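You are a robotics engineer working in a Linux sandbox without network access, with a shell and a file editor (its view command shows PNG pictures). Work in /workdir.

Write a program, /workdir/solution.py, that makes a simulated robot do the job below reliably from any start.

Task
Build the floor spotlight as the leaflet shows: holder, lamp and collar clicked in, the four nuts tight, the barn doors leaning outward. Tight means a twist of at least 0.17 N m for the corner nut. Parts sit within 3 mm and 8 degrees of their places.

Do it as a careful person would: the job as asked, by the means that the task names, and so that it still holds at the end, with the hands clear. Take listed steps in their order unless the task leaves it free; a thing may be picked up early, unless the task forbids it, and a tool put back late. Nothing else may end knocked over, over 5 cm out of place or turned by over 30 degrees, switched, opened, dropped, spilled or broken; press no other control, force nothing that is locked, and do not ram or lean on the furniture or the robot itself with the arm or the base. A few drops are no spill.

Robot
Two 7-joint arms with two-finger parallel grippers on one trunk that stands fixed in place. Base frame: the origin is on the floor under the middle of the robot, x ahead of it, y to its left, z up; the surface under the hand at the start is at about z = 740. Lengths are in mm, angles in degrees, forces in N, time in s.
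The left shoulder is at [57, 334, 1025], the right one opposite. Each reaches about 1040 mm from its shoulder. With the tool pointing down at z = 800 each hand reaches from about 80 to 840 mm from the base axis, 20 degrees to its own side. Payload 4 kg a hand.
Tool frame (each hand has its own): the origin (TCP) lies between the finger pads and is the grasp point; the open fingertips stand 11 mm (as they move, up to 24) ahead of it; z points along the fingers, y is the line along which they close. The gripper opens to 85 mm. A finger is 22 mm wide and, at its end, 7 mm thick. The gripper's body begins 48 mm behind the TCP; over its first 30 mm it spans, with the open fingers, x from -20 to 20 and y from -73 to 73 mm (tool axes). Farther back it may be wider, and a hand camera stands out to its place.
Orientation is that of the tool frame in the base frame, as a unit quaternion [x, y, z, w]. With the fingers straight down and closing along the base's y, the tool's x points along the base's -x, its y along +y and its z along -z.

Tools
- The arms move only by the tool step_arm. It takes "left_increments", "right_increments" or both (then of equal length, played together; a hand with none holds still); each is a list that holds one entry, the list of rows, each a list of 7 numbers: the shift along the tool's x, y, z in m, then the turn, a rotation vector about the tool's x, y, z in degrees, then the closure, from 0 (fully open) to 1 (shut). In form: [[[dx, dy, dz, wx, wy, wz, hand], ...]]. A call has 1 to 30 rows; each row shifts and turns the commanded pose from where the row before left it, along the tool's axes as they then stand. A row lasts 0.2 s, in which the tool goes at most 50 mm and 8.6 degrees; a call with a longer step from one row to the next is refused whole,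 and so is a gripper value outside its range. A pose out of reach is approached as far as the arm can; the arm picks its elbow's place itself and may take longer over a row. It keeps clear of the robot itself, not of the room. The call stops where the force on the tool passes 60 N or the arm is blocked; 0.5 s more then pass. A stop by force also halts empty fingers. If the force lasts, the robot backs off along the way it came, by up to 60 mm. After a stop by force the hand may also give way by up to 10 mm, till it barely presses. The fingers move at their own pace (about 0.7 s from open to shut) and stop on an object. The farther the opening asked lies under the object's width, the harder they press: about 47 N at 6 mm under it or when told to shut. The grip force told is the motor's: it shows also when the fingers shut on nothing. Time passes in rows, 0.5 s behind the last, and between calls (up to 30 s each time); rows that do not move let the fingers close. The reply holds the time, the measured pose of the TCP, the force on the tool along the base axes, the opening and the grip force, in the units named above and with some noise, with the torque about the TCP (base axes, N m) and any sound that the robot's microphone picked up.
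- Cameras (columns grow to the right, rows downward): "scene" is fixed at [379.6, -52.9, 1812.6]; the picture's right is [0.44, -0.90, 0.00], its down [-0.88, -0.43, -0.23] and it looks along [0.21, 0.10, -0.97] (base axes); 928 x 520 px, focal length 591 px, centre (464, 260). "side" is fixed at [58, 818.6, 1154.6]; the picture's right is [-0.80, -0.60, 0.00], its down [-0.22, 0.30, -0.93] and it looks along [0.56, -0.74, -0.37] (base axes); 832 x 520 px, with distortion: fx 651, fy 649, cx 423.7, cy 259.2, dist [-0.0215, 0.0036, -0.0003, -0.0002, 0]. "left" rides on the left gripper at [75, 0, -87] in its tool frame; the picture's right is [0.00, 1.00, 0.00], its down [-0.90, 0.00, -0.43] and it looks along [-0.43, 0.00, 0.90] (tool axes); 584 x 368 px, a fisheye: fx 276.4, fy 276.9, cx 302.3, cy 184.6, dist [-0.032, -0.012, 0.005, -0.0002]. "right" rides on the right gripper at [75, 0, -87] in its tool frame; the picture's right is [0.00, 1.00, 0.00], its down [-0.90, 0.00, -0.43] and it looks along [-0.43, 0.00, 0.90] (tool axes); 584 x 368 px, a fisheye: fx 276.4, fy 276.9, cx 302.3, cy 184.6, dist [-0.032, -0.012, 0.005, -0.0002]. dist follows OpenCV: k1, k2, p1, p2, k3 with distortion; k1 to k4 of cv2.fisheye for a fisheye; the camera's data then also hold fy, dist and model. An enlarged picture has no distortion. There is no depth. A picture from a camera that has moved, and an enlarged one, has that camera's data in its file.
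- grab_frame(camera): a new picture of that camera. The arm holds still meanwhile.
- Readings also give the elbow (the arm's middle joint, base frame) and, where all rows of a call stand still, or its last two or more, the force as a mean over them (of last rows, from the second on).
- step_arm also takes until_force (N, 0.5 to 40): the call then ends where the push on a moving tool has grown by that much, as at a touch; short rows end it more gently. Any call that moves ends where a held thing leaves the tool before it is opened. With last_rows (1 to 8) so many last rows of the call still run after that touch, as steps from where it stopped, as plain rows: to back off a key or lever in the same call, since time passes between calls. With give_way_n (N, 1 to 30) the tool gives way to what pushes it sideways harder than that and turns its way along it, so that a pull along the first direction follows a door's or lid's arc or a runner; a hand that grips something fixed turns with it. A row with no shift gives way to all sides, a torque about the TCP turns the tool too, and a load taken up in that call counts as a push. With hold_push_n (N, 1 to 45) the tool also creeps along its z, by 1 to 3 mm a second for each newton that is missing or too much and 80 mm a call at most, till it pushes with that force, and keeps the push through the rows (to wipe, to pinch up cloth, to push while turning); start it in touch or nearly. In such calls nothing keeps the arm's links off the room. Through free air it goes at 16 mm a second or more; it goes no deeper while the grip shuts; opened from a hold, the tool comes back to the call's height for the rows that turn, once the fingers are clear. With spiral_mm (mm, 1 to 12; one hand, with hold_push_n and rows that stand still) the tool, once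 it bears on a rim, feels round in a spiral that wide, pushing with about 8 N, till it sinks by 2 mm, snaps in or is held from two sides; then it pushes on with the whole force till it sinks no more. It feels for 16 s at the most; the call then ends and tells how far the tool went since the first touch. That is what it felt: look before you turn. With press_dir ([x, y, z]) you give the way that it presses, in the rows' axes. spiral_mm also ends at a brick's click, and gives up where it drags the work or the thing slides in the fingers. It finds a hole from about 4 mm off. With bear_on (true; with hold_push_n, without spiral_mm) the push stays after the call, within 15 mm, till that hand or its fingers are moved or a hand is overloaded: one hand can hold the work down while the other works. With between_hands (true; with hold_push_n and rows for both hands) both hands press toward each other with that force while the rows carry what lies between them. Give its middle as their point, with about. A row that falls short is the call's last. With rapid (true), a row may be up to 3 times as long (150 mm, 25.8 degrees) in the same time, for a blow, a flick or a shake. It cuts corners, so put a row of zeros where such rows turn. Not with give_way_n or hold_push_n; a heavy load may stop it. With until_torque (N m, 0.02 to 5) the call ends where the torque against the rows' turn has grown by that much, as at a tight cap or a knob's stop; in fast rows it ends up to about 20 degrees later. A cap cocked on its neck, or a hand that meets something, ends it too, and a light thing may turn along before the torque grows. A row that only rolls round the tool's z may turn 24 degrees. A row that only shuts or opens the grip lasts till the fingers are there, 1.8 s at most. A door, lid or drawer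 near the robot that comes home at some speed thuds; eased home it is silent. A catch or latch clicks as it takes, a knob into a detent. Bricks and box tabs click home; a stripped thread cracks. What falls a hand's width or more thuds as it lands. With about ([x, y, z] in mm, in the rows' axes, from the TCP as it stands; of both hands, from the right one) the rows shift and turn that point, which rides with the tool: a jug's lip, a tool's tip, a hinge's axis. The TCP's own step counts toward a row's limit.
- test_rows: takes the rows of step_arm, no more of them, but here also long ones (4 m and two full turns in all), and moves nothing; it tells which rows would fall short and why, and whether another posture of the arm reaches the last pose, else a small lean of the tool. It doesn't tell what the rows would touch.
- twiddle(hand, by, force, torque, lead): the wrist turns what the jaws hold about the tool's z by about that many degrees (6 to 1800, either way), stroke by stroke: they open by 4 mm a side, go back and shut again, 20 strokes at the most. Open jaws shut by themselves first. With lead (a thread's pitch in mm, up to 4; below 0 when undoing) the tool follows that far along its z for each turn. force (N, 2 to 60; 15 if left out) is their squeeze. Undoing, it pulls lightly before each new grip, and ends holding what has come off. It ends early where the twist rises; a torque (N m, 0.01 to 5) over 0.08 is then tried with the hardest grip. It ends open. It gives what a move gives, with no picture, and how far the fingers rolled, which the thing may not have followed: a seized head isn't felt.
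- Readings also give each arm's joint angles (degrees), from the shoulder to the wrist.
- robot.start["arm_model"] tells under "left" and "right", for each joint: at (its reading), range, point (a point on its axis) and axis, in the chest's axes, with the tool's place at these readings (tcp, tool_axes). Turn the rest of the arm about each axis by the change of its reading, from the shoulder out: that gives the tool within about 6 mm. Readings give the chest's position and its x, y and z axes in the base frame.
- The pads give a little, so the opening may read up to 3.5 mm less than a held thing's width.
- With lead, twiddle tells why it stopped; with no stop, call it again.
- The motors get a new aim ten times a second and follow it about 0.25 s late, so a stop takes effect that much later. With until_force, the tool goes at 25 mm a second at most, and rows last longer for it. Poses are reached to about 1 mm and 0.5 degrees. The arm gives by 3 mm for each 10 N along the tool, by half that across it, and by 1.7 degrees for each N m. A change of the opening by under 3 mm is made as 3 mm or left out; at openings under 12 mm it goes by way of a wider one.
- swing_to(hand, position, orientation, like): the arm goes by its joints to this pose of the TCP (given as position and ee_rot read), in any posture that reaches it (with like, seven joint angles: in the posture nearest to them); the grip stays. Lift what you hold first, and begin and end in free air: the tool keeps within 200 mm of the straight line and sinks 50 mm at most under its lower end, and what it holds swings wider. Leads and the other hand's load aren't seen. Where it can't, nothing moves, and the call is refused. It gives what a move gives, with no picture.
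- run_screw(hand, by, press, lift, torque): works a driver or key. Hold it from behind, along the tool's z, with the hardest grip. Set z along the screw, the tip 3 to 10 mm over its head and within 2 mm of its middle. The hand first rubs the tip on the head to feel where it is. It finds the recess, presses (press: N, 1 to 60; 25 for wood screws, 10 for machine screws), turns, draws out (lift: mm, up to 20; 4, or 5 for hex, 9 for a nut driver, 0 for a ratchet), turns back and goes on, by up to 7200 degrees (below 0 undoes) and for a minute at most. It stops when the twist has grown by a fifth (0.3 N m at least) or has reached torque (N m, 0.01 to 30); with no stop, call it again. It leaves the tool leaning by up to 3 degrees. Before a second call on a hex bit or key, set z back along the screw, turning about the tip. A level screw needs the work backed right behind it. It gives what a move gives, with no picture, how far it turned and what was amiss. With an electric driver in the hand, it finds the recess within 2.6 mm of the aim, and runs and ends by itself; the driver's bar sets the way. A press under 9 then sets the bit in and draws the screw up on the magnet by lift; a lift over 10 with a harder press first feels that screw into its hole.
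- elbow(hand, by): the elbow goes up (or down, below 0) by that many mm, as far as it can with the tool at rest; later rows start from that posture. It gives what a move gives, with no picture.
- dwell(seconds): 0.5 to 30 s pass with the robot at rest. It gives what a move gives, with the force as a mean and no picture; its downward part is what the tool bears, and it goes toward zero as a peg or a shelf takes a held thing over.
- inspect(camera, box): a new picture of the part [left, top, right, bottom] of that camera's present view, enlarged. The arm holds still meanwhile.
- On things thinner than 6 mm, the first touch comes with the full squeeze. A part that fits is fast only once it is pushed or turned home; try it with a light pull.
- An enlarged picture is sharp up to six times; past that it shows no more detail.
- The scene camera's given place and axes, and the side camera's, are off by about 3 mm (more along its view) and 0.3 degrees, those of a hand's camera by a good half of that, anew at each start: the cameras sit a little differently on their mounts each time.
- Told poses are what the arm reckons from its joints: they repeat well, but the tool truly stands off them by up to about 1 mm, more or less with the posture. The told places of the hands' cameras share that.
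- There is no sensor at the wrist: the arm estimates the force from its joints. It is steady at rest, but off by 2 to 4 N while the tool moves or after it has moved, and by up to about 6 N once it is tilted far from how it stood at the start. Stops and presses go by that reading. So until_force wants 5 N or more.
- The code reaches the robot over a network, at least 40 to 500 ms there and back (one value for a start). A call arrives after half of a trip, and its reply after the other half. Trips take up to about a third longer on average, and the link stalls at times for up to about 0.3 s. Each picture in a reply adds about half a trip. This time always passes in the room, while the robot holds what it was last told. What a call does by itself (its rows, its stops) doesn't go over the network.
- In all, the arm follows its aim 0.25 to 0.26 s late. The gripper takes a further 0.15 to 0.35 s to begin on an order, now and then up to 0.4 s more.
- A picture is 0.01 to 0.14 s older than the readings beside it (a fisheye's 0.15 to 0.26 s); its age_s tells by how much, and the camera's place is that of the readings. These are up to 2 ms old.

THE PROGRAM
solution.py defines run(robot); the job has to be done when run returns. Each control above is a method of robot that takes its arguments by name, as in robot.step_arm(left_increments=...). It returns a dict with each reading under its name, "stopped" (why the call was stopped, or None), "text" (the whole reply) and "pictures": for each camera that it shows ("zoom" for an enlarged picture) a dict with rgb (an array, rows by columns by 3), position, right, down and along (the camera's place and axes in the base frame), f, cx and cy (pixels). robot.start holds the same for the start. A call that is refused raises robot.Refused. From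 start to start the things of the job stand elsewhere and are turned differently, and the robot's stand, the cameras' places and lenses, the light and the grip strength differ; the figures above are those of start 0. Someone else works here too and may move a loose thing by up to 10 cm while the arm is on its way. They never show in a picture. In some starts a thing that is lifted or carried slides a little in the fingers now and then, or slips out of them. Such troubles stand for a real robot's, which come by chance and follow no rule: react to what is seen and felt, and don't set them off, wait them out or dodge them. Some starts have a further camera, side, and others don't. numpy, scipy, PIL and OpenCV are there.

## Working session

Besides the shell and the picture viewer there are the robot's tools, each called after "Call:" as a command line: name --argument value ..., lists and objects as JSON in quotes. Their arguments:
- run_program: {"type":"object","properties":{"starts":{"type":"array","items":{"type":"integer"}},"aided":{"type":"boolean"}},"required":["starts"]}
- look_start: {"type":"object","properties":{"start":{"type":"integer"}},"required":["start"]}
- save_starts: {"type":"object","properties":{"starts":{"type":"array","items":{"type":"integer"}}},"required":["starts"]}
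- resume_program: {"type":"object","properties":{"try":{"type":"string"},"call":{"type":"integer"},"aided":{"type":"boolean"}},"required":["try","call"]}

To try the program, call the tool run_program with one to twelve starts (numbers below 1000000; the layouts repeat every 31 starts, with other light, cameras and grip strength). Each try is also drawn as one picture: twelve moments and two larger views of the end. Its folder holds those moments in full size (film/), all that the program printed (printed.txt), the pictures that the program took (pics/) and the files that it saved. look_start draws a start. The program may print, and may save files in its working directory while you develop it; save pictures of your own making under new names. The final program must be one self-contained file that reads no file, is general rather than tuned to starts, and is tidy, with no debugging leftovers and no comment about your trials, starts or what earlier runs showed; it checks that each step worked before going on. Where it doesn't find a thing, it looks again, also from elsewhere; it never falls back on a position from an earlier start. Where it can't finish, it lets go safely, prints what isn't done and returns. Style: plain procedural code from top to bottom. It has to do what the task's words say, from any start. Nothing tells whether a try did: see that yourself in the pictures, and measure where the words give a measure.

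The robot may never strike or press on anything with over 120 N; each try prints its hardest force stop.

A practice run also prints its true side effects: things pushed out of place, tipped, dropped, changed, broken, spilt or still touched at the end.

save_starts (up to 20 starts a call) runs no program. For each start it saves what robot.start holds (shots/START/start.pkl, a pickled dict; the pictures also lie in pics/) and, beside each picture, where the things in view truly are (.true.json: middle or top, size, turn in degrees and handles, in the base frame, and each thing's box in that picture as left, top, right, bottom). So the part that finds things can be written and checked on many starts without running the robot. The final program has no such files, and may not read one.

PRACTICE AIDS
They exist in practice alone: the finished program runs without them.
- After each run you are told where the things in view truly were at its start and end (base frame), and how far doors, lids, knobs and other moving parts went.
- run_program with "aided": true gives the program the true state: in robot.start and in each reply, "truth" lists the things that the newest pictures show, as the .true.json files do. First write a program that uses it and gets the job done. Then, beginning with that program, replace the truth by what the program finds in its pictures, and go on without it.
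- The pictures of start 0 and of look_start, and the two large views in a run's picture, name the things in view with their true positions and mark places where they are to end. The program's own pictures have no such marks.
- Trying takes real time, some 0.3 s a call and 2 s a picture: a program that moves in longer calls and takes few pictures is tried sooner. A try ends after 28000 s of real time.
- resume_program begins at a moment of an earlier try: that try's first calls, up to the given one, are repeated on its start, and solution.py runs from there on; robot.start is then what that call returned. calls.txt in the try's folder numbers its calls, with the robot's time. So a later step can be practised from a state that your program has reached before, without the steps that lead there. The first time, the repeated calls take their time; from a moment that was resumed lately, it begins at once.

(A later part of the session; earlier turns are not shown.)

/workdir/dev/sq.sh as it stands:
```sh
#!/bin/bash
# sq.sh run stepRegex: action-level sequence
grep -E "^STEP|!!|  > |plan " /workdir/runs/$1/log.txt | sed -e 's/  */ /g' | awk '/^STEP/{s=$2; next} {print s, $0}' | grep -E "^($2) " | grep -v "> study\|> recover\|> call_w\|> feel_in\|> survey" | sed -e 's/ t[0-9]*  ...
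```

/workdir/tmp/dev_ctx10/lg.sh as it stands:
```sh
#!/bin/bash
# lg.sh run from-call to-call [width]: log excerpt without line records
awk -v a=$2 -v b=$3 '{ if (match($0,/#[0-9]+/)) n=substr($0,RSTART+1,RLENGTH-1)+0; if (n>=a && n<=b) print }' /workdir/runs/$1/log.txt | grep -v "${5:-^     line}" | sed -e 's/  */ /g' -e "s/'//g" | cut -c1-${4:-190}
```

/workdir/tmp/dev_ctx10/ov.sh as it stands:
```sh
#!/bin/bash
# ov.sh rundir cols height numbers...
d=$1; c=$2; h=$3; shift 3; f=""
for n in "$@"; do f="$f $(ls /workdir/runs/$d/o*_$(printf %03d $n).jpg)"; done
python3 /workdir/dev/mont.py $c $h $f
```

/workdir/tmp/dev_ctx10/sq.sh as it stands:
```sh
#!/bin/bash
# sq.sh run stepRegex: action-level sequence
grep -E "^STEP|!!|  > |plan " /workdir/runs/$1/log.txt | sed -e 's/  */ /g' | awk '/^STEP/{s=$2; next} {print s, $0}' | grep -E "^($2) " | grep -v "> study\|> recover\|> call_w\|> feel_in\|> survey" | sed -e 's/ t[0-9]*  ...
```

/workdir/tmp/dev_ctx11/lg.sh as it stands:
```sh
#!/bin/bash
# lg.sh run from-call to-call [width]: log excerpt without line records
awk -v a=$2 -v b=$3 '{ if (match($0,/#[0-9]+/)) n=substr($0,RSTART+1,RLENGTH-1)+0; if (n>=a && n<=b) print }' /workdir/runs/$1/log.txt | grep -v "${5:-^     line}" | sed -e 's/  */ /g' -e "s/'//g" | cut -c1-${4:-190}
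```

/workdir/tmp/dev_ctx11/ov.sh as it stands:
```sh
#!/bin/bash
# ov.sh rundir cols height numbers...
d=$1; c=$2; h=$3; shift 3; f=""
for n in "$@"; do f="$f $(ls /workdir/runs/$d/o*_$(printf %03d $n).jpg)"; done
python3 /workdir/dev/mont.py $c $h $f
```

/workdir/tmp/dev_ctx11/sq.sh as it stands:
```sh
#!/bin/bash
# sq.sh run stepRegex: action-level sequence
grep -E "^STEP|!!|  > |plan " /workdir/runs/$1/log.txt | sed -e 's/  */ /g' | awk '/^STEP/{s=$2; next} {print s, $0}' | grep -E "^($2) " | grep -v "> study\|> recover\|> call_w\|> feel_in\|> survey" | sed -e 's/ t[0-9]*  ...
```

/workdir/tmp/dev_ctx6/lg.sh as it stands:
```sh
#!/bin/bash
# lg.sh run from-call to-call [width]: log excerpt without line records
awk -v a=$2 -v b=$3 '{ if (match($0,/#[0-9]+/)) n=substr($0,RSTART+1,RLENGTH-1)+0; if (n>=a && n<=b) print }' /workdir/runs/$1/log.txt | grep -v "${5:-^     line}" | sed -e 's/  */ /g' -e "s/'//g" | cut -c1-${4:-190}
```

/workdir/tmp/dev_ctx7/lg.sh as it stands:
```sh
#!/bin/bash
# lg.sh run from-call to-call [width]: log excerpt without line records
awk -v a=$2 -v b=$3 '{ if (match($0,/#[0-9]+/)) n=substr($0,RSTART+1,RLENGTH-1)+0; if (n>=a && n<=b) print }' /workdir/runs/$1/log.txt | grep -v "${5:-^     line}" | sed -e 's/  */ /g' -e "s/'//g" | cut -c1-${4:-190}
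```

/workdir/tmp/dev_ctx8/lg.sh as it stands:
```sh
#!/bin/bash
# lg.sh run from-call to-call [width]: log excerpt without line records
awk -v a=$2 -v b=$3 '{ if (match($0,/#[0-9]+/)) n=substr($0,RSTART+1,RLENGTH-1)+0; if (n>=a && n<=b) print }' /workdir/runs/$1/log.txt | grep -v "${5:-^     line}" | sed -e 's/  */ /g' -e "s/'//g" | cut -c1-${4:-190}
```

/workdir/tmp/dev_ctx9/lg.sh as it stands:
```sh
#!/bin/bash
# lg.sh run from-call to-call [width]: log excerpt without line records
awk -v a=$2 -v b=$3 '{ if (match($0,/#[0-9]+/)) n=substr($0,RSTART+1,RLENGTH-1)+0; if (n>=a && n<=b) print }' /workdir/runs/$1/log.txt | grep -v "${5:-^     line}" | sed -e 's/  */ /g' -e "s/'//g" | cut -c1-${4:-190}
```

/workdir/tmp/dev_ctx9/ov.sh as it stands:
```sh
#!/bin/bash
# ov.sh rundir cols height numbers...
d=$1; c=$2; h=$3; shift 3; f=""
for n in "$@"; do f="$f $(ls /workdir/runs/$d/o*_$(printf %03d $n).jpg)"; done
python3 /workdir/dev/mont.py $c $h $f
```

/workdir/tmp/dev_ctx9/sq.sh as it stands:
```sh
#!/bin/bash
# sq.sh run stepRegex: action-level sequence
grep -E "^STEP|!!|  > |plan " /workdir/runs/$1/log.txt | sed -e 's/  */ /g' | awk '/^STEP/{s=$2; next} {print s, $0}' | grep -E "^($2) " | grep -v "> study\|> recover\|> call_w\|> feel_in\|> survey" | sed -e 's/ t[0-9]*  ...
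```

```bash
cd /workdir && cat dev/p6_see.py; dev/ov.sh 042_start277 3 400 41 42 44
```

```text
# ---------------------------------------------------------------- looking from nearby

def look(hand, point, half):
    """An enlarged picture, from the hand's camera, of what lies within half (mm) of the point."""
    lens = state["lenses"][hand]
    ray = carry(inv(tool(hand) @ lens["mount"]), point)
    reach = min(lens["f"] * half / norm(ray), 150)
    middle = np.array([lens["cx"], lens["cy"]]) + lens["f"] * np.radians(angle_between(ray, Z)) * unit(ray[:2])
    middle = np.clip(middle, reach + 1, np.subtract(lens["rgb"].shape[1::-1], reach + 1))
    call("dwell", seconds=0.5)
    reply = call("inspect", camera=hand, box=np.r_[middle - reach, middle + reach].tolist())
    return as_picture(reply["pictures"]["zoom"], state["correction"][hand])


def in_view(hand, point):
    return angle_between(carry(inv(tool(hand) @ state["lenses"][hand]["mount"]), point), Z) < 25


def pads_at(width):
    tip = tip_of(width)
    side = [(11, tip - 37.5), (11, tip - 4.65), (9.65, tip - 1.35), (6.35, tip)]
    outline = side + [(-x, z) for x, z in side[::-1]]
    pad = prism(outline, width / 2, width / 2 + 1.55) + prism(outline, width / 2 + 1.55, width / 2 + 6.62)
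    return shape_of(round_about(moved(turn_x(90), pad), 2), 1)


def calibrate(hand):
    """Learns from the finger pads how the hand's camera sits on its mount. Returns how well they showed."""
    scores = []
    for width, play in ((85, 3), (45, 0.5)):
        width = set_grip(hand, width)
        picture = look(hand, tool(hand)[:3, 3], 25 + 0.4 * width)
        pads, score = max((fit(pads_at(width), tool(hand) @ shift(x, y), [picture], (play, play, play, 0.1, 0.1, 0.1),
                               widths=(play / 2, 0.7, 0.4, 0.25), prior=tool(hand))
                           for x, y in ((0, 0), (play, 0), (-play, 0), (0, play), (0, -play))), key=lambda item: item[1])
        state["correction"][hand] = state["correction"][hand] @ inv(picture["pose"]) @ tool(hand) @ inv(pads) @ picture["pose"]
        scores.append(score)
    return min(scores)


def hand_solid(hand):
    width = float(reading(hand, "grip_width"))
    faces = [face for corners in hand_boxes(width, width)[:4] for face in box(*corners.T.ravel())]
    return shape_of(round_about(faces, 2), 50), tool(hand)


def blockers_of(thing):
    """What may hide the thing: the hands and the things about it."""
    hands = [hand_solid(hand) for hand in HANDS if norm(tool(hand)[:3, 3] - centre_of(thing)) < 300]
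    return hands + solids(centre_of(thing), radius_of(SHAPES[thing["kind"]]) + 40, [thing])


def likely_poses(shape, pose, picture, blockers, axes, reach, swivel):
    """The poses that best suit the picture's edges, the shape being shifted along the first two axes and turned about the third."""
    chosen = visible_edges(shape, pose, picture, blockers, 260)
    if len(chosen) < 10:
        return []
    pivot, step = carry(pose, middle_of(shape)), max(1.2, reach / 14)
    scale = min(1.0, 2 * norm(pivot - picture["pose"][:3, 3]) / picture["f"] / step)
    image = cv2.resize(picture["image"], None, fx=scale, fy=scale, interpolation=cv2.INTER_AREA)
    stack = stacked(edge_layers(image), image[:0, :, 0], 3).reshape(8, *image.shape[:2])
    steps = np.arange(-int(reach / step), int(reach / step) + 1) * step
    shifts, found = np.array([(a, b) for a in steps for b in steps]) @ axes[:, :2].T, []
    for angle in np.linspace(-swivel, swivel, 2 * int(np.radians(swivel) * radius_of(shape) / step + 0.7) + 1) if swivel else (0,):
        turned = nudged(pose, pivot, np.r_[0, 0, 0, axes[:, 2] * angle])
        points = carry(turned, shape["points"][chosen])
        along = project(picture, points + shape["tangents"][chosen] @ turned[:3, :3].T) - project(picture, points)
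        layers = np.round(np.arctan2(along[:, 0], -along[:, 1]) * 8 / np.pi).astype(int) % 8
        pixels = np.clip((project(picture, points + shifts[:, None]) + 0.5) * scale, 0, np.subtract(image.shape[1::-1], 1)).astype(int)
        scores = stack[layers, pixels[..., 1], pixels[..., 0]].mean(1)
        found += [(scores[index], shift(*shifts[index]) @ turned) for index in np.argsort(-scores)[:12]]
    kept = []
    for _, candidate in sorted(found, key=lambda item: -item[0]):
        if len(kept) < 3 and all(rows_between(candidate, other, 2.5 * step) > 1 for other in kept):
            kept.append(candidate)
    return kept


def facing(thing, eye):
    """How squarely the eye sees the face of a flat part: 0 from its edge, 1 from the front. 1 for other parts."""
    return abs(unit(centre_of(thing) - eye) @ thing["pose"][:3, :3] @ FLAT[thing["kind"]]) if thing["kind"] in FLAT else 1.0


def locate(thing, pictures, reach, play, axes=np.eye(3), swivel=6):
    """The pose at which the pictures show a thing that is thought to be within reach (mm), and the share of its edges found.
    A flat part seen from its edge is not shifted in its plane."""
    shape, blockers, pose = SHAPES[thing["kind"]], blockers_of(thing), thing["pose"]
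    picture = max(pictures, key=lambda picture: facing(thing, picture["pose"][:3, 3]))
    if facing(thing, picture["pose"][:3, 3]) < 0.22:
        normal = FLAT[thing["kind"]]
        fits = [fit(shape, pose @ shift(*normal * off), pictures, (0.02, 0.02, 2, 0.5, 0.5, 0.02), blockers,
                    axes=pose[:3, :3] @ np.c_[X, np.cross(normal, X), normal]) for off in np.arange(-4.5, 5, 1.5) if abs(off) <= reach]
    else:
        swivel = 0 if KINDS[thing["kind"]]["round"] and abs(pose[:3, 2] @ axes[:, 2]) > 0.95 else swivel
        starts = [pose] + (likely_poses(shape, pose, picture, blockers, axes, reach, swivel) if reach else [])
        widths = (1.8,) * (len(pictures) > 1) + (max(1, reach / 14), 0.6, 0.3)
        fits = [fit(shape, start, pictures, play, blockers, widths, axes, pose if reach < 10 else None) for start in starts]
    return max(fits, key=lambda item: item[1] - 0.04 * norm(item[0][:3, 3] - pose[:3, 3]) / max(reach, 1))


def move(thing, pose):
    """Sets a thing to the pose. What is built on the chassis goes along with it."""
    change = pose @ inv(thing["pose"])
    for other in state["things"]:
        if other is thing or "seat" in other and thing is state["chassis"]:
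            other["pose"] = change @ other["pose"]


def lettering(picture, pose):
    """Above 0 if the picture shows letters on the front of a chassis at that pose, below 0 if it shows none."""
    rows = carry(pose, [[(x, -y, 8.2) for x in range(-24, 25)] for y in (59.5, 61, 62.5)])
    pixels, seen = project(picture, rows), np.ones(rows.shape[:2], bool)
    for shape, other in solids(pose[:3, 3], 100):
        seen &= ~hidden(carry(inv(other), picture["pose"][:3, 3]), carry(inv(other), rows.reshape(-1, 3)), shape).reshape(seen.shape)
    seen &= (np.abs(pixels / picture["image"].shape[1::-1] - 0.5) < 0.5).all(2)
    steps = np.abs(np.diff(np.log(sample(picture["image"], pixels).mean(2) + 10)))[seen[:, 1:] & seen[:, :-1]]
    return np.median(steps) - 0.03 if len(steps) > 60 else 0.0


def scene_tiles():
    size = np.array(state["lenses"]["scene"]["rgb"].shape[1::-1])
    boxes = [np.r_[corner, corner + 0.34 * size] for corner in size * [(x, y) for y in (0, 0.33, 0.66) for x in (0, 0.33, 0.66)]]
    return [as_picture(call("inspect", camera="scene", box=np.minimum(part, np.r_[size, size]).tolist())["pictures"]["zoom"])
            for part in boxes]
```

View /workdir/tmp/m.png

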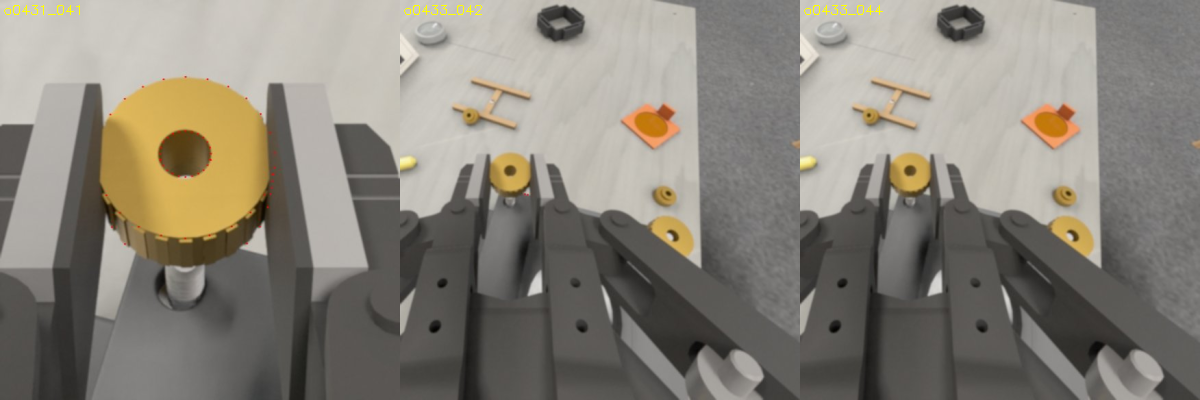

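```bash
cd /workdir && grep -c "> find_chassis" runs/03[678]_*/log.txt runs/042_*/log.txt | grep -v ":1$"; grep -l "stopped on its way" runs/03[678]_*/log.txt runs/042_*/log.txt; echo; dev/sq.sh 042_start250 "13" 2600; echo;  dev/sq.sh 042_start250 "14" 2600
```

```text
runs/042_start277/log.txt:2
runs/036_start133/log.txt
runs/036_start149/log.txt
runs/036_start154/log.txt
runs/036_start171/log.txt
runs/037_start189/log.txt
runs/037_start191/log.txt
runs/037_start192/log.txt
runs/037_start200/log.txt
runs/037_start204/log.txt
runs/037_start209/log.txt
runs/038_start236/log.txt
runs/038_start240/log.txt
runs/038_start241/log.txt
runs/038_start244/log.txt
runs/042_start251/log.txt
runs/042_start263/log.txt
runs/042_start273/log.txt
runs/042_start277/log.txt

plan 2.4 l L0 w54 g25 gc0.8 last:l L0 w54 g5 gc0.8;refine #562;plan -0.6 l L0 w54 g25 gc0.8 last:l L0 w54 g5 gc0.8;pick_up #564;plan 0.0 last:l L0 w54 g5 gc0.8;put_home #575;!!DROP lens d179 z82 #577;!! dropped;!! the lens is not where it was;make_sure #595;plan 2.4 l L0 w54 g25 gc0.8 last:l L0 w54 g5 gc0.8;refine #611;plan -0.6 l L0 w54 g25 gc0.8 last:l L0 w54 g5 gc0.8;pick_up #613;plan 0.0 last:l L0 w54 g5 gc0.8;put_home #624;!!DROP lens d156 z163 #626;!! dropped;!! the lens is not where it was;make_sure #644;plan 2.4 l L0 w54 g25 gc0.8 last:l L0 w54 g5 gc0.8;refine #660;plan -0.6 l L0 w54 g25 gc0.8 last:l L0 w54 g5 gc0.8;pick_up #662;plan 0.0 last:l L0 w54 g5 gc0.8;put_home #673;!! the lens will not go in;plan 0.0 last:l L0 w54 g6 gc0.8;put_home #688;!! the lens will not go in;plan 0.0 last:l L10 w54 g3 gc0.8;put_home #718;put_aside #748;set_down #748;!! the lens will not go in;make_sure #755;plan 2.4 l L0 w54 g25 gc0.8 last:l L0 w54 g5 gc0.8;refine #771;plan -0.6 l L0 w54 g25 gc0.8 last:l L0 w54 g5 gc0.8;pick_up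 #773;plan 0.0 last:l L0 w54 g6 gc0.8;put_home #784;!! the lens will not go in;plan 0.0 last:l L0 w54 g6 gc0.8;put_home #815;!! the lens will not go in;plan 0.0 last:l L0 w54 g5 gc0.8;put_home #847;put_aside #878;set_down #878;!! the lens will not go in;make_sure #884;plan 2.4 l L0 w54 g25 gc0.8 last:l L0 w54 g5 gc0.8;refine #900;plan -0.6 l L0 w54 g25 gc0.8 last:l L0 w54 g5 gc0.8;pick_up #902;plan 0.0 last:l L0 w54 g5 gc0.8;put_home #913;!! the lens will not go in;plan 0.0 last:l L0 w54 g5 gc0.8;put_home #943;!! the lens will not go in;put_aside #970;set_down #970;


plan 2.2 r L0 w82 g25 gc0.8 last:r L0 w82 g11 gc0.8;refine #982;plan -0.8 r L0 w82 g25 gc0.8 last:r L0 w82 g11 gc0.8;pick_up #984;plan 0.0 last:r L0 w82 g10 gc0.8;put_home #995;!!DROP collar d167 z150 #997;!! dropped;!! the collar is not where it was;make_sure #1016;plan 2.4 r L5 w82 g9 gc0.8 last:r L0 w82 g11 gc0.8;refine #1032;plan -0.6 r L5 w82 g9 gc0.8 last:r L0 w82 g11 gc0.8;pick_up #1034;plan 0.0 last:r L1 w82 g10 gc0.8;put_home #1045;!!DROP collar d117 z190 #1047;!! dropped;!! the collar is not where it was;make_sure #1069;plan 2.7 r L19 w82 g12 gc0.9 last:r L17 w82 g9 gc0.9;refine #1090;plan -0.3 r L19 w82 g12 gc0.9 last:r L17 w82 g9 gc0.9;pick_up #1092;plan 0.0 last:r L17 w82 g9 gc0.9;put_home #1103;!! the collar will not go in;plan 0.0 last:r L17 w82 g9 gc0.9;put_home #1117;!! the collar will not go in;plan 0.0 last:r L18 w82 g10 gc0.9;put_home #1147;put_aside #1177;set_down #1177;!! the collar will not go in;make_sure #1183;plan 2.7 r L19 w82 g12 gc0.9 last:r L17 w82 g9 gc0.9;refine #1199;plan -0.3 r L20 w82 g13 gc0.9 last:r L17 w82 g9 gc0.9;pick_up #1201;plan 0.0 last:r L17 w82 g9 gc0.9;put_home #1212;!! the collar will not go in;plan 0.0 last:r L17 w82 g10 gc0.9;put_home #1244;!! the collar will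 not go in;plan 0.0 last:r L17 w82 g10 gc0.9;put_home #1274;put_aside #1302;set_down #1302;!! the collar will not go in;make_sure #1308;plan 2.7 r L19 w82 g12 gc0.9 last:r L17 w82 g9 gc0.9;refine #1324;plan -0.3 r L20 w82 g12 gc0.9 last:r L17 w82 g9 gc0.9;pick_up #1326;plan 0.0 last:r L17 w82 g9 gc0.9;put_home #1337;!! the collar will not go in;plan 0.0 last:r L17 w82 g9 gc0.9;put_home #1368;!! the collar will not go in;put_aside #1394;set_down #1394;
```

```bash
cd /workdir && dev/lg.sh 042_start250 673 718 170 | head -50; dev/lg.sh 042_start250 1103 1117 170 | head -20; grep -B1 "stopped on its way" runs/03[78]_*/log.txt | grep "#" | sed -e 's/.*| //' | cut -c1-90 | sort | uniq -c | sort -rn | head
```

```text
STEP 13 lens #673
 plan 0.0 last:left lean0 w54 gap5 gc0.8 0.0s
 > put_home #673 t1017 real1148
 elbow left [30.8, 48.8, 14.2, 54.4, -10.8, 77.6, -79.3]
 travel left [625.9 67.0 923.2] ways 1 lack 0 err [0.1 -0.6 0.7] [0.0 -0.2 -0.0] q [ 31 49 14 54 -11 78 -79] 8s
 locate lens 0.82 at [626.2 66.6 900.2] moved [-0.2 0.1 -0.3] [-0.0 -0.1 0.1] o0678_060.jpg 0.2s
 truth off [-0.2 -0.6 0.8] tilt 0 mine 0 yaw 2.0 mine -119
 locate mount 0.76 at [626.2 67.3 860.3] moved [-0.1 0.2 0.2] [0.0 -0.0 0.1] o0680_061.jpg 0.2s
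 truth off [-0.2 -0.3 0.7] tilt 0 mine 0 yaw -89.0 mine -179
 #682 t1029 step_arm {until_force: 10} [625.2 67.1 919.7] F [0.8 0.6 -1.4] w 54.0 
 locate mount 0.80 at [626.3 67.2 860.4] moved [0.1 -0.1 0.0] [0.0 0.0 -0.0] o0684_062.jpg 0.2s
 truth off [-0.3 -0.2 0.6] tilt 0 mine 0 yaw -89.0 mine -179
 locate lens 0.80 at [625.7 67.2 896.4] moved [0.1 -0.2 0.4] [-0.0 -0.0 0.0] o0684_063.jpg 0.1s
 truth off [0.3 -0.2 0.6] tilt 0 mine 0 yaw 2.0 mine -119
 > feel_in #684 t1030 real1167
 #686 t1033 step_arm {until_force: 8} [628.0 69.3 911.0] F [1.5 2.6 6.4] w 54.0 
 !! put_home the lens will not go in
 > recover #687 t1034 real1173
STEP 13 lens #688
 plan 0.0 last:left lean0 w54 gap6 gc0.8 0.0s
 > put_home #688 t1036 real1175
 travel left [626.4 67.4 923.8] ways 1 lack 0 err [-1.0 -0.1 -0.4] [0.0 0.1 0.1] q [ 17 51 -20 53 16 79 72] 6s
 locate lens 0.82 at [626.0 67.6 900.0] moved [0.8 0.6 0.4] [8.4 -1.8 0.2] o0692_064.jpg 0.0s
 truth off [-0.0 -0.6 0.0] tilt 9 mine 9 yaw -163.0 mine 76
 locate mount 0.78 at [626.7 68.4 860.0] moved [0.3 1.2 -0.4] [-0.0 0.0 -0.1] o0694_065.jpg 0.1s
 truth off [-0.7 -1.4 1.0] tilt 0 mine 0 yaw -89.0 mine -179
 #696 t1047 step_arm {until_force: 10} [627.6 71.2 919.2] F [0.7 0.3 -1.6] w 54.0 
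 > call_witness #696 t1047 real1190
 elbow right [-5.0, 26.2, -5.7, 93.3, -55.3, 59.4, 104.5]
 travel right [579.4 -109.3 1050.2] ways 1 lack 0 err [0.7 0.0 -1.3] [-0.2 -0.1 -0.1] q [ -5 26 -6 93 -55 59 104] 7s
 locate mount 0.80 at [626.1 68.4 860.1] moved [-0.5 -0.1 0.2] [0.0 0.0 0.1] o0702_066.jpg 0.4s
 truth off [-0.1 -1.4 0.9] tilt 0 mine 0 yaw -89.0 mine -179
 locate mount 0.81 at [626.1 68.2 860.4] moved [-0.0 -0.1 0.2] [0.0 -0.0 0.1] o0704_067.jpg 0.2s
 truth off [-0.1 -1.2 0.6] tilt 0 mine 0 yaw -89.0 mine -179
 travel right [626.9 -99.1 925.5] ways 1 lack 0 err [-0.0 -0.4 -0.1] [0.1 -0.1 -0.1] q [-14 63 -11 78 -71 80 94] 3s
 locate mount 0.77 at [626.2 68.0 860.9] moved [0.1 -0.2 0.5] [0.0 0.0 -0.1] o0708_068.jpg 0.2s
 truth off [-0.2 -1.0 0.1] tilt 0 mine 0 yaw -89.0 mine -179
 locate mount 0.79 at [626.5 68.0 859.9] moved [0.4 -0.2 -0.5] [0.0 -0.0 0.1] o0710_069.jpg 0.2s
 truth off [-0.5 -1.0 1.1] tilt 0 mine 0 yaw -89.0 mine -179
 locate lens 0.78 at [626.2 68.8 895.9] moved [-0.7 0.4 0.3] [0.6 -0.3 1.3] o0710_070.jpg 0.9s
 truth off [0.8 -0.8 0.1] tilt 0 mine 1 yaw -163.0 mine 77
 > feel_in #710 t1064 real1214
 #712 t1067 step_arm {until_force: 8} [628.2 71.9 913.9] F [0.9 -0.6 0.6] w 54.0 stopped in row 5 (left hand): the force on the tool changed by as much as was asked; the 
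 !! put_home the lens will not go in
 > recover #713 t1068 real1219
STEP 13 lens #714
 plan 0.0 last:left lean10 w54 gap3 gc0.8 0.0s
 elbow right [-53.7, 17.7, 21.7, 103.1, -7.5, 60.5, 8.2]
 travel right [197.0 -706.0 960.0] ways 1 lack 0 err [-1.4 0.7 0.3] [-0.1 -0.1 0.1] q [-54 18 22 103 -8 60 8] 7s
 > put_home #718 t1078 real1230
STEP 14 collar #1103
 plan 0.0 last:right lean17 w82 gap9 gc0.9 0.0s
 > put_home #1103 t1575 real1837
 travel right [625.8 129.2 916.1] ways 1 lack 0 err [0.4 -0.6 -0.2] [-0.1 -0.2 0.0] q [ 34 59 6 36 -21 76 -118] 4s
 locate collar 0.86 at [625.8 132.6 902.4] moved [-0.1 -0.1 -0.5] [0.0 0.1 0.1] o1107_128.jpg 0.4s
 locate mount 0.80 at [626.2 67.7 860.8] moved [0.0 -0.6 0.2] [-0.0 0.0 -0.1] o1109_129.jpg 0.4s
 truth off [-0.2 -0.7 0.2] tilt 0 mine 0 yaw -89.0 mine -179
 #1111 t1585 step_arm {until_force: 10} [626.0 64.5 913.1] F [0.5 0.2 -2.8] w 82.0 
 locate mount 0.84 at [626.4 67.9 860.9] moved [0.3 0.2 0.0] [0.0 0.0 -0.1] o1113_130.jpg 0.2s
 truth off [-0.4 -0.9 0.1] tilt 0 mine 0 yaw -89.0 mine -179
 locate collar 0.88 at [626.2 68.5 900.4] moved [0.5 0.0 0.4] [0.0 0.0 0.0] o1113_131.jpg 0.1s
 > feel_in #1113 t1586 real1852
 #1115 t1588 step_arm {until_force: 8} [626.2 63.9 907.6] F [-0.7 0.9 -1.7] w 82.0 stopped in row 5 (right hand): the force on the tool changed by as much as was asked; t
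 !! put_home the collar will not go in
 > recover #1116 t1590 real1858
STEP 14 collar #1117
 plan 0.0 last:right lean17 w82 gap9 gc0.9 0.0s
 > put_home #1117 t1592 real1861
 travel right [625.7 128.8 916.3] ways 1 lack 0 err [0.6 -0.8 0.9] [0.1 -0.1 0.1] q [ 34 59 6 36 -21 76 -118] 2s
 locate collar 0.87 at [626.2 132.3 903.7] moved [-0.3 0.1 -0.6] [-0.0 0.0 0.0] o1121_132.jpg 0.1s
      1 stopped in row 6 (left hand): the held thing left the tool; the commanded pose is now the 
      1 stopped in row 5 (right hand): the held thing left the tool; the commanded pose is now the
      1 stopped in row 14 (right hand): the held thing left the tool; the commanded pose is now th
      1 runs/038_start244/log.txt-   #513 t874 step_arm {} [467.2 267.7 922.6] F [-0.4 -1.8 0.2] w
      1 runs/038_start241/log.txt-   #905 t1445 step_arm {} [585.3 -168.0 892.9] F [-0.7 -0.6 1.2]
      1 runs/038_start241/log.txt-   #481 t672 step_arm {} [684.5 -211.0 864.8] F [-3.9 -1.9 2.0] 
      1 runs/038_start240/log.txt-   #671 t928 step_arm {} [503.2 -131.0 881.3] F [-1.5 -0.8 0.7] 
      1 runs/038_start236/log.txt-   #1300 t2373 step_arm {} [713.5 298.4 821.5] F [1.5 -1.0 1.1] 
      1 runs/038_start236/log.txt-   #1122 t2095 step_arm {} [711.4 -249.7 859.7] F [-0.3 -0.2 -0.
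      1 runs/037_start209/log.txt-   #1095 t1751 step_arm {} [650.6 -272.1 810.5] F [-0.9 -0.1 0.6
```

```bash
cd /workdir && dev/ov.sh 042_start250 3 420 62 66 68; dev/sq.sh 042_start250 "9|10" 1500
```

```text
plan 1.7 l L0 w22 g25 gc0.6 last:l L0 w22 g7 gc0.6;refine #105;plan -1.3 l L0 w22 g25 gc0.6 last:l L0 w22 g7 gc0.6;pick_up #107;plan 0.0 last:l L1 w22 g6 gc0.6;put_home #118;!!DROP nut d63 z178 #120;!! dropped;!! the nut is not where it was;make_sure #138;plan 1.8 l L0 w22 g17 gc0.6 last:l L0 w22 g7 gc0.6;refine #163;plan -1.3 l L0 w22 g19 gc0.6 last:l L0 w22 g7 gc0.6;pick_up #165;plan 0.0 last:l L1 w22 g6 gc0.6;put_home #176;!!DROP nut d154 z166 #178;!! dropped;!! the nut is not where it was;make_sure #196;plan 1.8 l L0 w22 g15 gc0.6 last:l L0 w22 g7 gc0.6;refine #212;plan -1.2 l L0 w22 g15 gc0.6 last:l L0 w22 g7 gc0.6;pick_up #214;plan 0.0 last:l L1 w22 g6 gc0.6;put_home #225;check_seat #241;tighten #243;holds_twist #298;plan 1.7 r L0 w22 g25 gc0.6 last:r L0 w22 g7 gc0.6;refine #329;plan -1.3 r L0 w22 g25 gc0.6 last:r L0 w22 g7 gc0.6;pick_up #331;plan 0.0 last:r L1 w22 g6 gc0.6;put_home #342;!!DROP nut d22 z178 #344;!! dropped;!! the nut is not where it was;make_sure #366;plan 1.8 r L0 w22 g25 gc0.6 last:r L0 w22 g7 gc0.6;refine #386;plan -1.2 r L0 w22 g25 gc0.6 last:r L0 w22 g7 gc0.6;pick_up #388;plan 0.0 last:r L1 w22 g6 gc0.6;put_home #399;!!DROP nut d159 z142 #401;!! dropped;!! the nut is not where it was;make_sure #422;plan 2.4 r L17 w22 g7 gc0.6 last:r L17 w22 g6 gc0.6;refine #444;plan -0.6 r L17 w22 g7 gc0.6 last:r L17 w22 g6 gc0.6;pick_up #446;plan 0.0 last:r L17 w22 g6 gc0.6;put_home #457;check_seat #474;tighten #476;holds_twist #534;
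```

View /workdir/tmp/m.png

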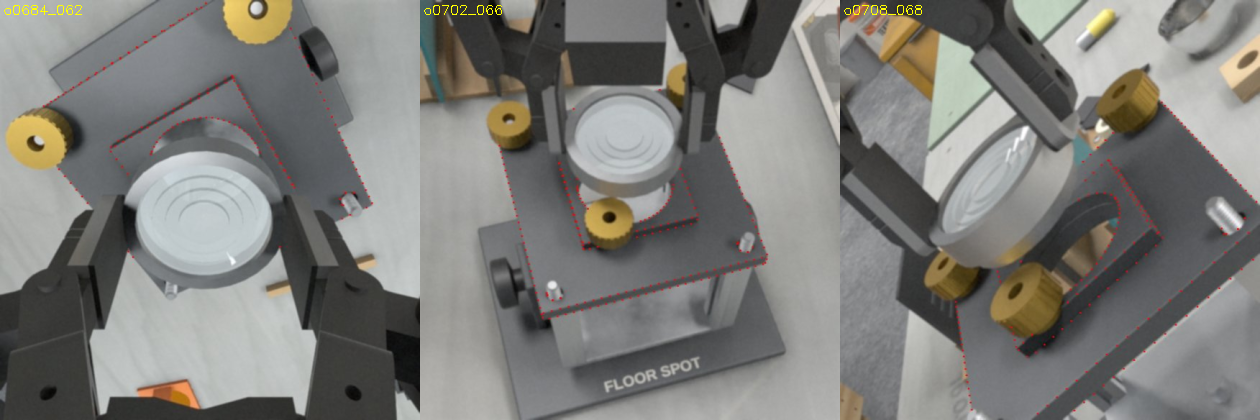

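```bash
cd /workdir && for r in 258 252; do dev/sq.sh 042_start$r "0" 2300; done; for r in 255 273; do dev/sq.sh 042_start$r "1" 1500; done
```

```text
plan 1.5 l L0 w24 g22 gc0.5 last:l L0 w24 g7 gc0.5;refine #33;plan -1.5 l L0 w24 g16 gc0.5 last:l L0 w24 g7 gc0.5;refine #38;plan -1.5 l L0 w24 g16 gc0.5 last:l L0 w24 g7 gc0.5;pick_up #40;plan 0.0 last:l L0 w24 g7 gc0.5;put_home #51;!!DROP holder d43 z184 #53;!! dropped;!! the holder is not where it was;make_sure #88;plan inf;make_sure #102;plan inf;make_sure #116;plan inf;make_sure #131;plan inf;make_sure #145;plan inf;make_sure #160;plan inf;make_sure #175;plan inf;make_sure #190;plan inf;make_sure #204;plan inf;make_sure #219;plan inf;

plan 2.4 l L8 w24 g7 gc0.5 last:l L8 w24 g5 gc0.5;refine #34;plan -0.6 l L8 w24 g7 gc0.5 last:l L8 w24 g5 gc0.5;pick_up #36;plan 0.0 last:l L8 w24 g5 gc0.5;put_home #47;!!DROP holder d106 z166 #49;!! dropped;!! the holder is not where it was;make_sure #67;plan 3.4 l L8 w24 g2 gc0.7 last:l L8 w24 g7 gc0.7;refine #83;plan 0.5 l L8 w24 g2 gc0.7 last:l L8 w24 g7 gc0.7;pick_up #85;plan 0.0 last:l L8 w24 g6 gc0.7;put_home #96;!!DROP holder d38 z196 #98;!! dropped;!! the holder is not where it was;make_sure #139;!! the holder is not where it was;make_sure #188;!! the holder is not where it was;make_sure #237;!! the holder is not where it was;make_sure #285;!! the holder is not where it was;seek #348;!! no holder is to be seen;

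plan 1.8 l L0 w56 g25 gc0.7 last:l L0 w56 g16 gc0.7;refine #207;plan -1.2 l L0 w56 g25 gc0.7 last:l L0 w56 g16 gc0.7;pick_up #209;plan 0.0 last:l L0 w56 g16 gc0.7;put_home #220;!!DROP reflector d164 z166 #222;!! dropped;!! the reflector is not where it was;seek #245;make_sure #258;plan 2.3 l L16 w56 g5 gc0.7 last:l L0 w56 g16 gc0.7;refine #281;plan -0.8 l L17 w56 g6 gc0.7 last:l L0 w56 g16 gc0.7;pick_up #283;plan 0.0 last:l L1 w56 g15 gc0.7;put_home #294;!!DROP reflector d3 z196 #296;!! dropped;!! the reflector is not where it was;seek #340;make_sure #353;!! the reflector is not where it was;seek #382;make_sure #395;!! the reflector is not where it was;seek #424;!! no reflector is to be seen;

make_sure #400;plan 1.8 l L0 w56 g23 gc0.7 last:l L0 w56 g16 gc0.7;refine #419;plan -1.2 l L0 w56 g23 gc0.7 last:l L0 w56 g16 gc0.7;pick_up #421;!! the reflector is not where it was;make_sure #440;plan 1.8 l L0 w56 g25 gc0.7 last:l L0 w56 g16 gc0.7;refine #456;plan -1.2 l L0 w56 g25 gc0.7 last:l L0 w56 g16 gc0.7;refine #461;plan -1.2 l L0 w56 g25 gc0.7 last:l L0 w56 g16 gc0.7;pick_up #463;plan 0.0 last:l L0 w56 g15 gc0.7;put_home #474;!!DROP reflector d39 z196 #476;!! dropped;!! the reflector is not where it was;seek #530;!! no reflector is to be seen;
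```

```bash
cd /workdir && cat tmp/st2.py; cat tmp/ck.py; ls runs/042_start252/ck0[01]*; ls runs/042_start255/ck0[34]* runs/042_start273/ck0[45]*
```

```text
# replay a study: st2.py 035/72:406 ...
import sys,os; args=sys.argv[1:]
exec(open('/workdir/tmp/ck.py').read()); import json
sys.path.insert(0,'/workdir/tmp'); import sv
_rating=rating; seen={}
def rating(kind,pose,score,view,paint):
    r=_rating(kind,pose,score,view,paint); seen.setdefault(kind,[]).append((r,score,pose)); return r
_fm=find_missing
def find_missing(p,s,v,t,f,usual,least):
    seen.clear(); _fm(p,s,v,t,f,usual,least)
    for k,l in seen.items():
        l.sort(key=lambda x:-x[0]); print('   ',usual,least,k,*['%.2f/%.2f@%d,%d,%d t%d'%(r,s,*carry(q,middle_of(SHAPES[k])),angle_between(q[:3,2],Z)) for r,s,q in l[:int(os.environ.get('K',2))]])
ims=[]
for a in args:
    r,n=a.split(':'); run=r.replace('/','_start'); n=int(n); step=load(run,n)
    la=state.pop('lost at',None); la=state.get('look at',la); la=[] if la is None else la if isinstance(la,list) else [la]
    if la: point,half=la[0],150
    else:
        thing=next(t for t in loose(step['kind']) if t.get('unsure')); forget(thing); point=centre_of(thing); sh=SHAPES[thing['kind']]; half=radius_of(sh)+55 if int(r[:3])>38 else 100
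        b=carry(thing['pose'],sh['points'])[:,2].min(); point[2]=b if b>TABLE+5 and norm((point-decks()[0])[:2])<110 else TABLE
    if 'LV' in os.environ: point=decks()[int(os.environ['LV'])]
    cs=[c for c in (int(l.split()[0]) for l in open(f'/workdir/runs/{run}/calls.txt') if 'inspect' in l) if c>n][:3]
    hand='left' if 'left' in [l for l in open(f'/workdir/runs/{run}/calls.txt') if l.split()[0]==str(cs[0])][0] else vantage(point+10*Z,max(180,1.8*half))[1]; pictures=[as_picture(sv.pic(run,c),state['correction'][hand]) for c in cs]; views=[]; state['readings'][hand+'_grip_width']=85
    for p in pictures:
        views.append(plan_view([p],point[:2]-half,point[:2]+half,1.0,point[2])); t=p['pose']@inv(state['correction'][hand])@inv(state['lenses'][hand]['mount'])
        views[-1]['image'][silhouette(hand_solid(hand)[0],t,views[-1])]=0
    known=len(state['things']); t0=time.time(); print(a,missing()); read_close_up(pictures,views)
    print('  ->',[(t['kind'],centre_of(t).round(1),round(angle_between(t['pose'][:3,2],Z))) for t in state['things'][known:]],'%.0fs'%(time.time()-t0))
    for p in pictures:
        im=np.ascontiguousarray((np.clip(p['image'][...,::-1]/255,0,1)**.7*255).astype(np.uint8))
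        for t in state['things'][known:]:
            sh=SHAPES[t['kind']]
            for u in project(p,carry(t['pose'],sh['points'][visible_edges(sh,t['pose'],p)])): cv2.circle(im,(int(u[0]),int(u[1])),1,(0,0,255),-1)
        ims.append(cv2.resize(im,(420,420)))
ims+= [ims[0]*0]*(-len(ims)%4 if len(ims)>2 else 0)
cv2.imwrite('/workdir/tmp/m.png',np.vstack([np.hstack(ims[i:i+4]) for i in range(0,len(ims),4)]))
import glob,sys,pickle,time
for f in sorted(glob.glob('/workdir/dev/p[1-9]_*.py')): exec(open(f).read())
np.set_printoptions(precision=1,suppress=True,linewidth=200)
def load(run,n):
    state.update(pickle.load(open('/workdir/runs/%s/ck%04d.pkl'%(run,n),'rb'))); state.setdefault('grips',{}); state.setdefault('failed',[]); state.setdefault('slid',[]); state.setdefault('haunts',[])
    return next(s for s in state['steps'] if not s['done'])
runs/042_start252/ck0031.pkl
runs/042_start252/ck0036.pkl
runs/042_start252/ck0047.pkl
runs/042_start252/ck0054.pkl
runs/042_start252/ck0067.pkl
runs/042_start252/ck0080.pkl
runs/042_start252/ck0085.pkl
runs/042_start252/ck0096.pkl
runs/042_start252/ck0103.pkl
runs/042_start252/ck0121.pkl
runs/042_start252/ck0139.pkl
runs/042_start252/ck0158.pkl
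runs/042_start252/ck0171.pkl
runs/042_start252/ck0188.pkl
runs/042_start255/ck0301.pkl
runs/042_start255/ck0314.pkl
runs/042_start255/ck0327.pkl
runs/042_start255/ck0340.pkl
runs/042_start255/ck0353.pkl
runs/042_start255/ck0368.pkl
runs/042_start255/ck0382.pkl
runs/042_start255/ck0395.pkl
runs/042_start255/ck0411.pkl
runs/042_start255/ck0424.pkl
runs/042_start273/ck0400.pkl
runs/042_start273/ck0416.pkl
runs/042_start273/ck0421.pkl
runs/042_start273/ck0427.pkl
runs/042_start273/ck0440.pkl
runs/042_start273/ck0453.pkl
runs/042_start273/ck0458.pkl
runs/042_start273/ck0463.pkl
runs/042_start273/ck0474.pkl
runs/042_start273/ck0481.pkl
runs/042_start273/ck0500.pkl
runs/042_start273/ck0517.pkl
runs/042_start273/ck0530.pkl
```

```bash
cd /workdir && cat dev/p3_parts.py | sed -n 60,160p
```

```text
    + round_about(moved(shift(STUD, STUD), ring_at(3.9, 7.8, 12))),
    "collar": collar_faces(),
    "filter": box(-28.8, 28.8, -28.8, 28.8, 0, 4) + box(-10, 10, -27.5, -23.5, 4, 24) + ring_at(22.6, 4, 32),
    "ring": lathe([(22, 0), (24, 0), (25, 1), (25, 3.8), (28, 3.8), (28, 20), (22, 20), (22, 0)]),
    "reflector": lathe([(12.7, 0), (17, 0), (28, 21.5), (28, 30), (25.4, 30), (25.4, 22.5), (12.7, 2), (12.7, 0)]),
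    "lens": lathe([(22, 0), (23, 1), (23, 7), (27, 7), (27, 19), (22.4, 19), (22.4, 17)]),
    "block": box(-17, 17, -17, 17, 0, 14) + ring_at(7.4, 14, 16),
    "rest": round_about(box(26, 34, -49, 49, 0, 8), 2) + box(-26, 26, -5, 5, 0, 5),
    "holder": lathe([(5.5, 8), (5.5, 0), (12, 0), (12, 24), (7.1, 24), (7.1, 13)], 24),
    "nut": lathe([(3.2, 0), (6.5, 0), (6.5, 4), (11.2, 4), (11.2, 14), (3.2, 14), (3.2, 0)], 24),
    "lamp": lathe([(5.5, 0), (6.5, 1), (6.5, 16), (7.5, 16), (7.5, 38), (1.8, 43)], 24),
    "louvred panel": PANEL,
    "plain panel": PANEL,
    "leaf": leaf_faces(),
}

# Ranges of brightness, of red over blue and of red over green, as logarithms measured against the table.
GLARE = [((0.18, 2), (-0.1, 1), (-0.05, 0.15))]
DARK = [((-3, -0.35), (-0.15, 0.06), (-0.08, 0.06))]
WOOD = [((-1.5, 0.3), (0.3, 1.4), (0.1, 0.4))]
BRASS = [((-1.4, 0.5), (0.25, 3), (0.0, 0.4))] + GLARE
ORANGE = [((-1.5, 0.4), (0.5, 4), (0.38, 1.2))]
YELLOW = [((-0.5, 0.6), (0.25, 2), (-0.05, 0.14))]
TEAL = [((-2.5, 0.3), (-2, -0.25), (-2, -0.2))]
GLASS = [((-0.1, 0.6), (-0.2, -0.06), (-0.1, 0))] + GLARE
CREAM = [((-0.3, 0.6), (0.1, 0.35), (0, 0.1))] + GLARE
STEEL = [((-0.8, -0.25), (-0.1, 0.02), (-0.05, 0.03))] + GLARE
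BARE = [((-0.15, 0.15), (-0.04, 0.04), (-0.04, 0.04))]


def kind_of(colour, fold, count=1, lies=(np.eye(4),), yaws=None, lift=0.0, least=0.4, loose=True):
    """fold: how many like sides the thing has about its z, 0 for a round thing; lies: how it is apt to lie."""
    return {"colour": colour, "fold": fold or 1, "round": not fold, "count": count, "lies": lies, "lift": lift,
            "yaws": yaws or (360 / fold if fold else 0), "least": least, "loose": loose}


KINDS = {
    "leaflet": kind_of(ORANGE, 1, lies=(turn_z(-75),), yaws=150, least=0.14, loose=False),
    "chassis": kind_of(DARK, 2, least=0.27),
    "studs": kind_of(STEEL, 4, 0, loose=False),
    "stocked rack": kind_of(WOOD, 2, least=0.27, loose=False),
    "leaf rack": kind_of(WOOD, 2, least=0.2, loose=False),
    "panel rack": kind_of(WOOD, 2, least=0.2, loose=False),
    "collar": kind_of(DARK, 4, least=0.5),
    "mount": kind_of(DARK, 4, lift=6),
    "filter": kind_of(ORANGE, 1),
    "lens": kind_of(GLASS, 0),
    "ring": kind_of(DARK, 0, least=0.58),
    "reflector": kind_of(STEEL, 0),
    "leaf": kind_of(DARK, 1, 4, (turn_x(90 + LEAN), turn_x(-73)), least=0.7),
    "block": kind_of(WOOD, 4, least=0.5, loose=False),
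    "rest": kind_of(WOOD, 2, loose=False),
    "lamp": kind_of(YELLOW, 0, lies=(turn_x(90),), yaws=360, least=0.38),
    "holder": kind_of(CREAM, 0),
    "nut": kind_of(BRASS, 0, 4),
    "louvred panel": kind_of(DARK, 2, 2, (turn_x(90),), 180, least=0.6),
    "plain panel": kind_of(TEAL, 2, 2, (turn_x(90),), 180),
}


# The flat parts, with the way that their faces look.
FLAT = {"louvred panel": Y, "plain panel": Y, "leaf": BLADE_NORMAL}


def painted(kind, shape):
    """Adds the points that bear the thing's telling colour, and the one among them by which it is sought."""
    x, y, z = shape["skin"].T
    paint = shape["skin"][{"chassis": z < 8.1, "lamp": z > 18, "stocked rack": (z < 30) & (np.abs(x) < 36),
                           "filter": np.hypot(x, y) > 24}.get(kind, z < np.inf)][:110]
    if kind == "leaflet":
        paint = carry(turn_y(28.2), [(-1, side + 8 * np.cos(angle), 46 + 8 * np.sin(angle)) for side in (-148, 158) for angle in range(9)])
    bare = paint if kind in ("leaf", "lamp") else paint[~hidden(Z * 2000, paint, shape)]
    return {**shape, "paint": paint, "anchor": bare[norm(bare - ((78, 62, 8) if kind == "chassis" else bare.mean(0))).argmin()]}


SHAPES = {kind: painted(kind, shape_of(faces)) for kind, faces in FACES.items()}


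def step_of(kind, host, seat, entry, yaws=(0,), proud=0.0, push=None, sag=0.0, snug=False):
    """host: the part that guides this one; entry: how far above its seat it first meets the host; proud: how far above
    it the part stays till it is pushed or screwed home; push: the height and the opening of the fingers that click it in;
    sag: how far the part may tilt in its seat; snug: whether its hole has to be felt for in a spiral."""
    return [{"kind": kind, "host": host, "seat": turn_z(yaw) @ seat, "entry": entry, "proud": proud, "push": push, "sag": sag, "snug": snug}
            for yaw in yaws]


# The steps of the leaflet, each with its part's seat on the chassis.
STEPS = step_of("holder", "chassis", shift(z=FLOOR + 0.4), 7, proud=3.2, push=(24, 0), sag=4, snug=True) \
    + step_of("reflector", "chassis", shift(z=FLOOR), 24) \
    + step_of("lamp", "holder", shift(z=FLOOR + 13.5), 10.5, proud=2.4, push=(43, 0), sag=4) \
    + step_of("ring", "reflector", shift(z=FLOOR + 24.5), 5.5) \
    + step_of("louvred panel", "chassis", shift(0, 45.05, FLOOR), 80.5, (0, 180)) \
    + step_of("plain panel", "chassis", shift(0, 45.05, FLOOR), 80.5, (90, 270)) \
    + step_of("mount", "studs", shift(z=POST_TOP), 18) \
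    + step_of("nut", "studs", shift(STUD, STUD, POST_TOP + 7.8), 10.2, (0, 90, 180, 270), proud=6.3) \
    + step_of("lens", "mount", shift(z=POST_TOP + 6.7), 7) \
    + step_of("collar", "mount", shift(z=POST_TOP + 7.8), 6, proud=1, push=(24.6, 74)) \
    + step_of("filter", "collar", shift(z=POST_TOP + 25.7), 7) \
    + step_of("leaf", "collar", shift(0, 34.55, POST_TOP + 33.5), 14.6, (0, 90, 180, 270), sag=7)
```

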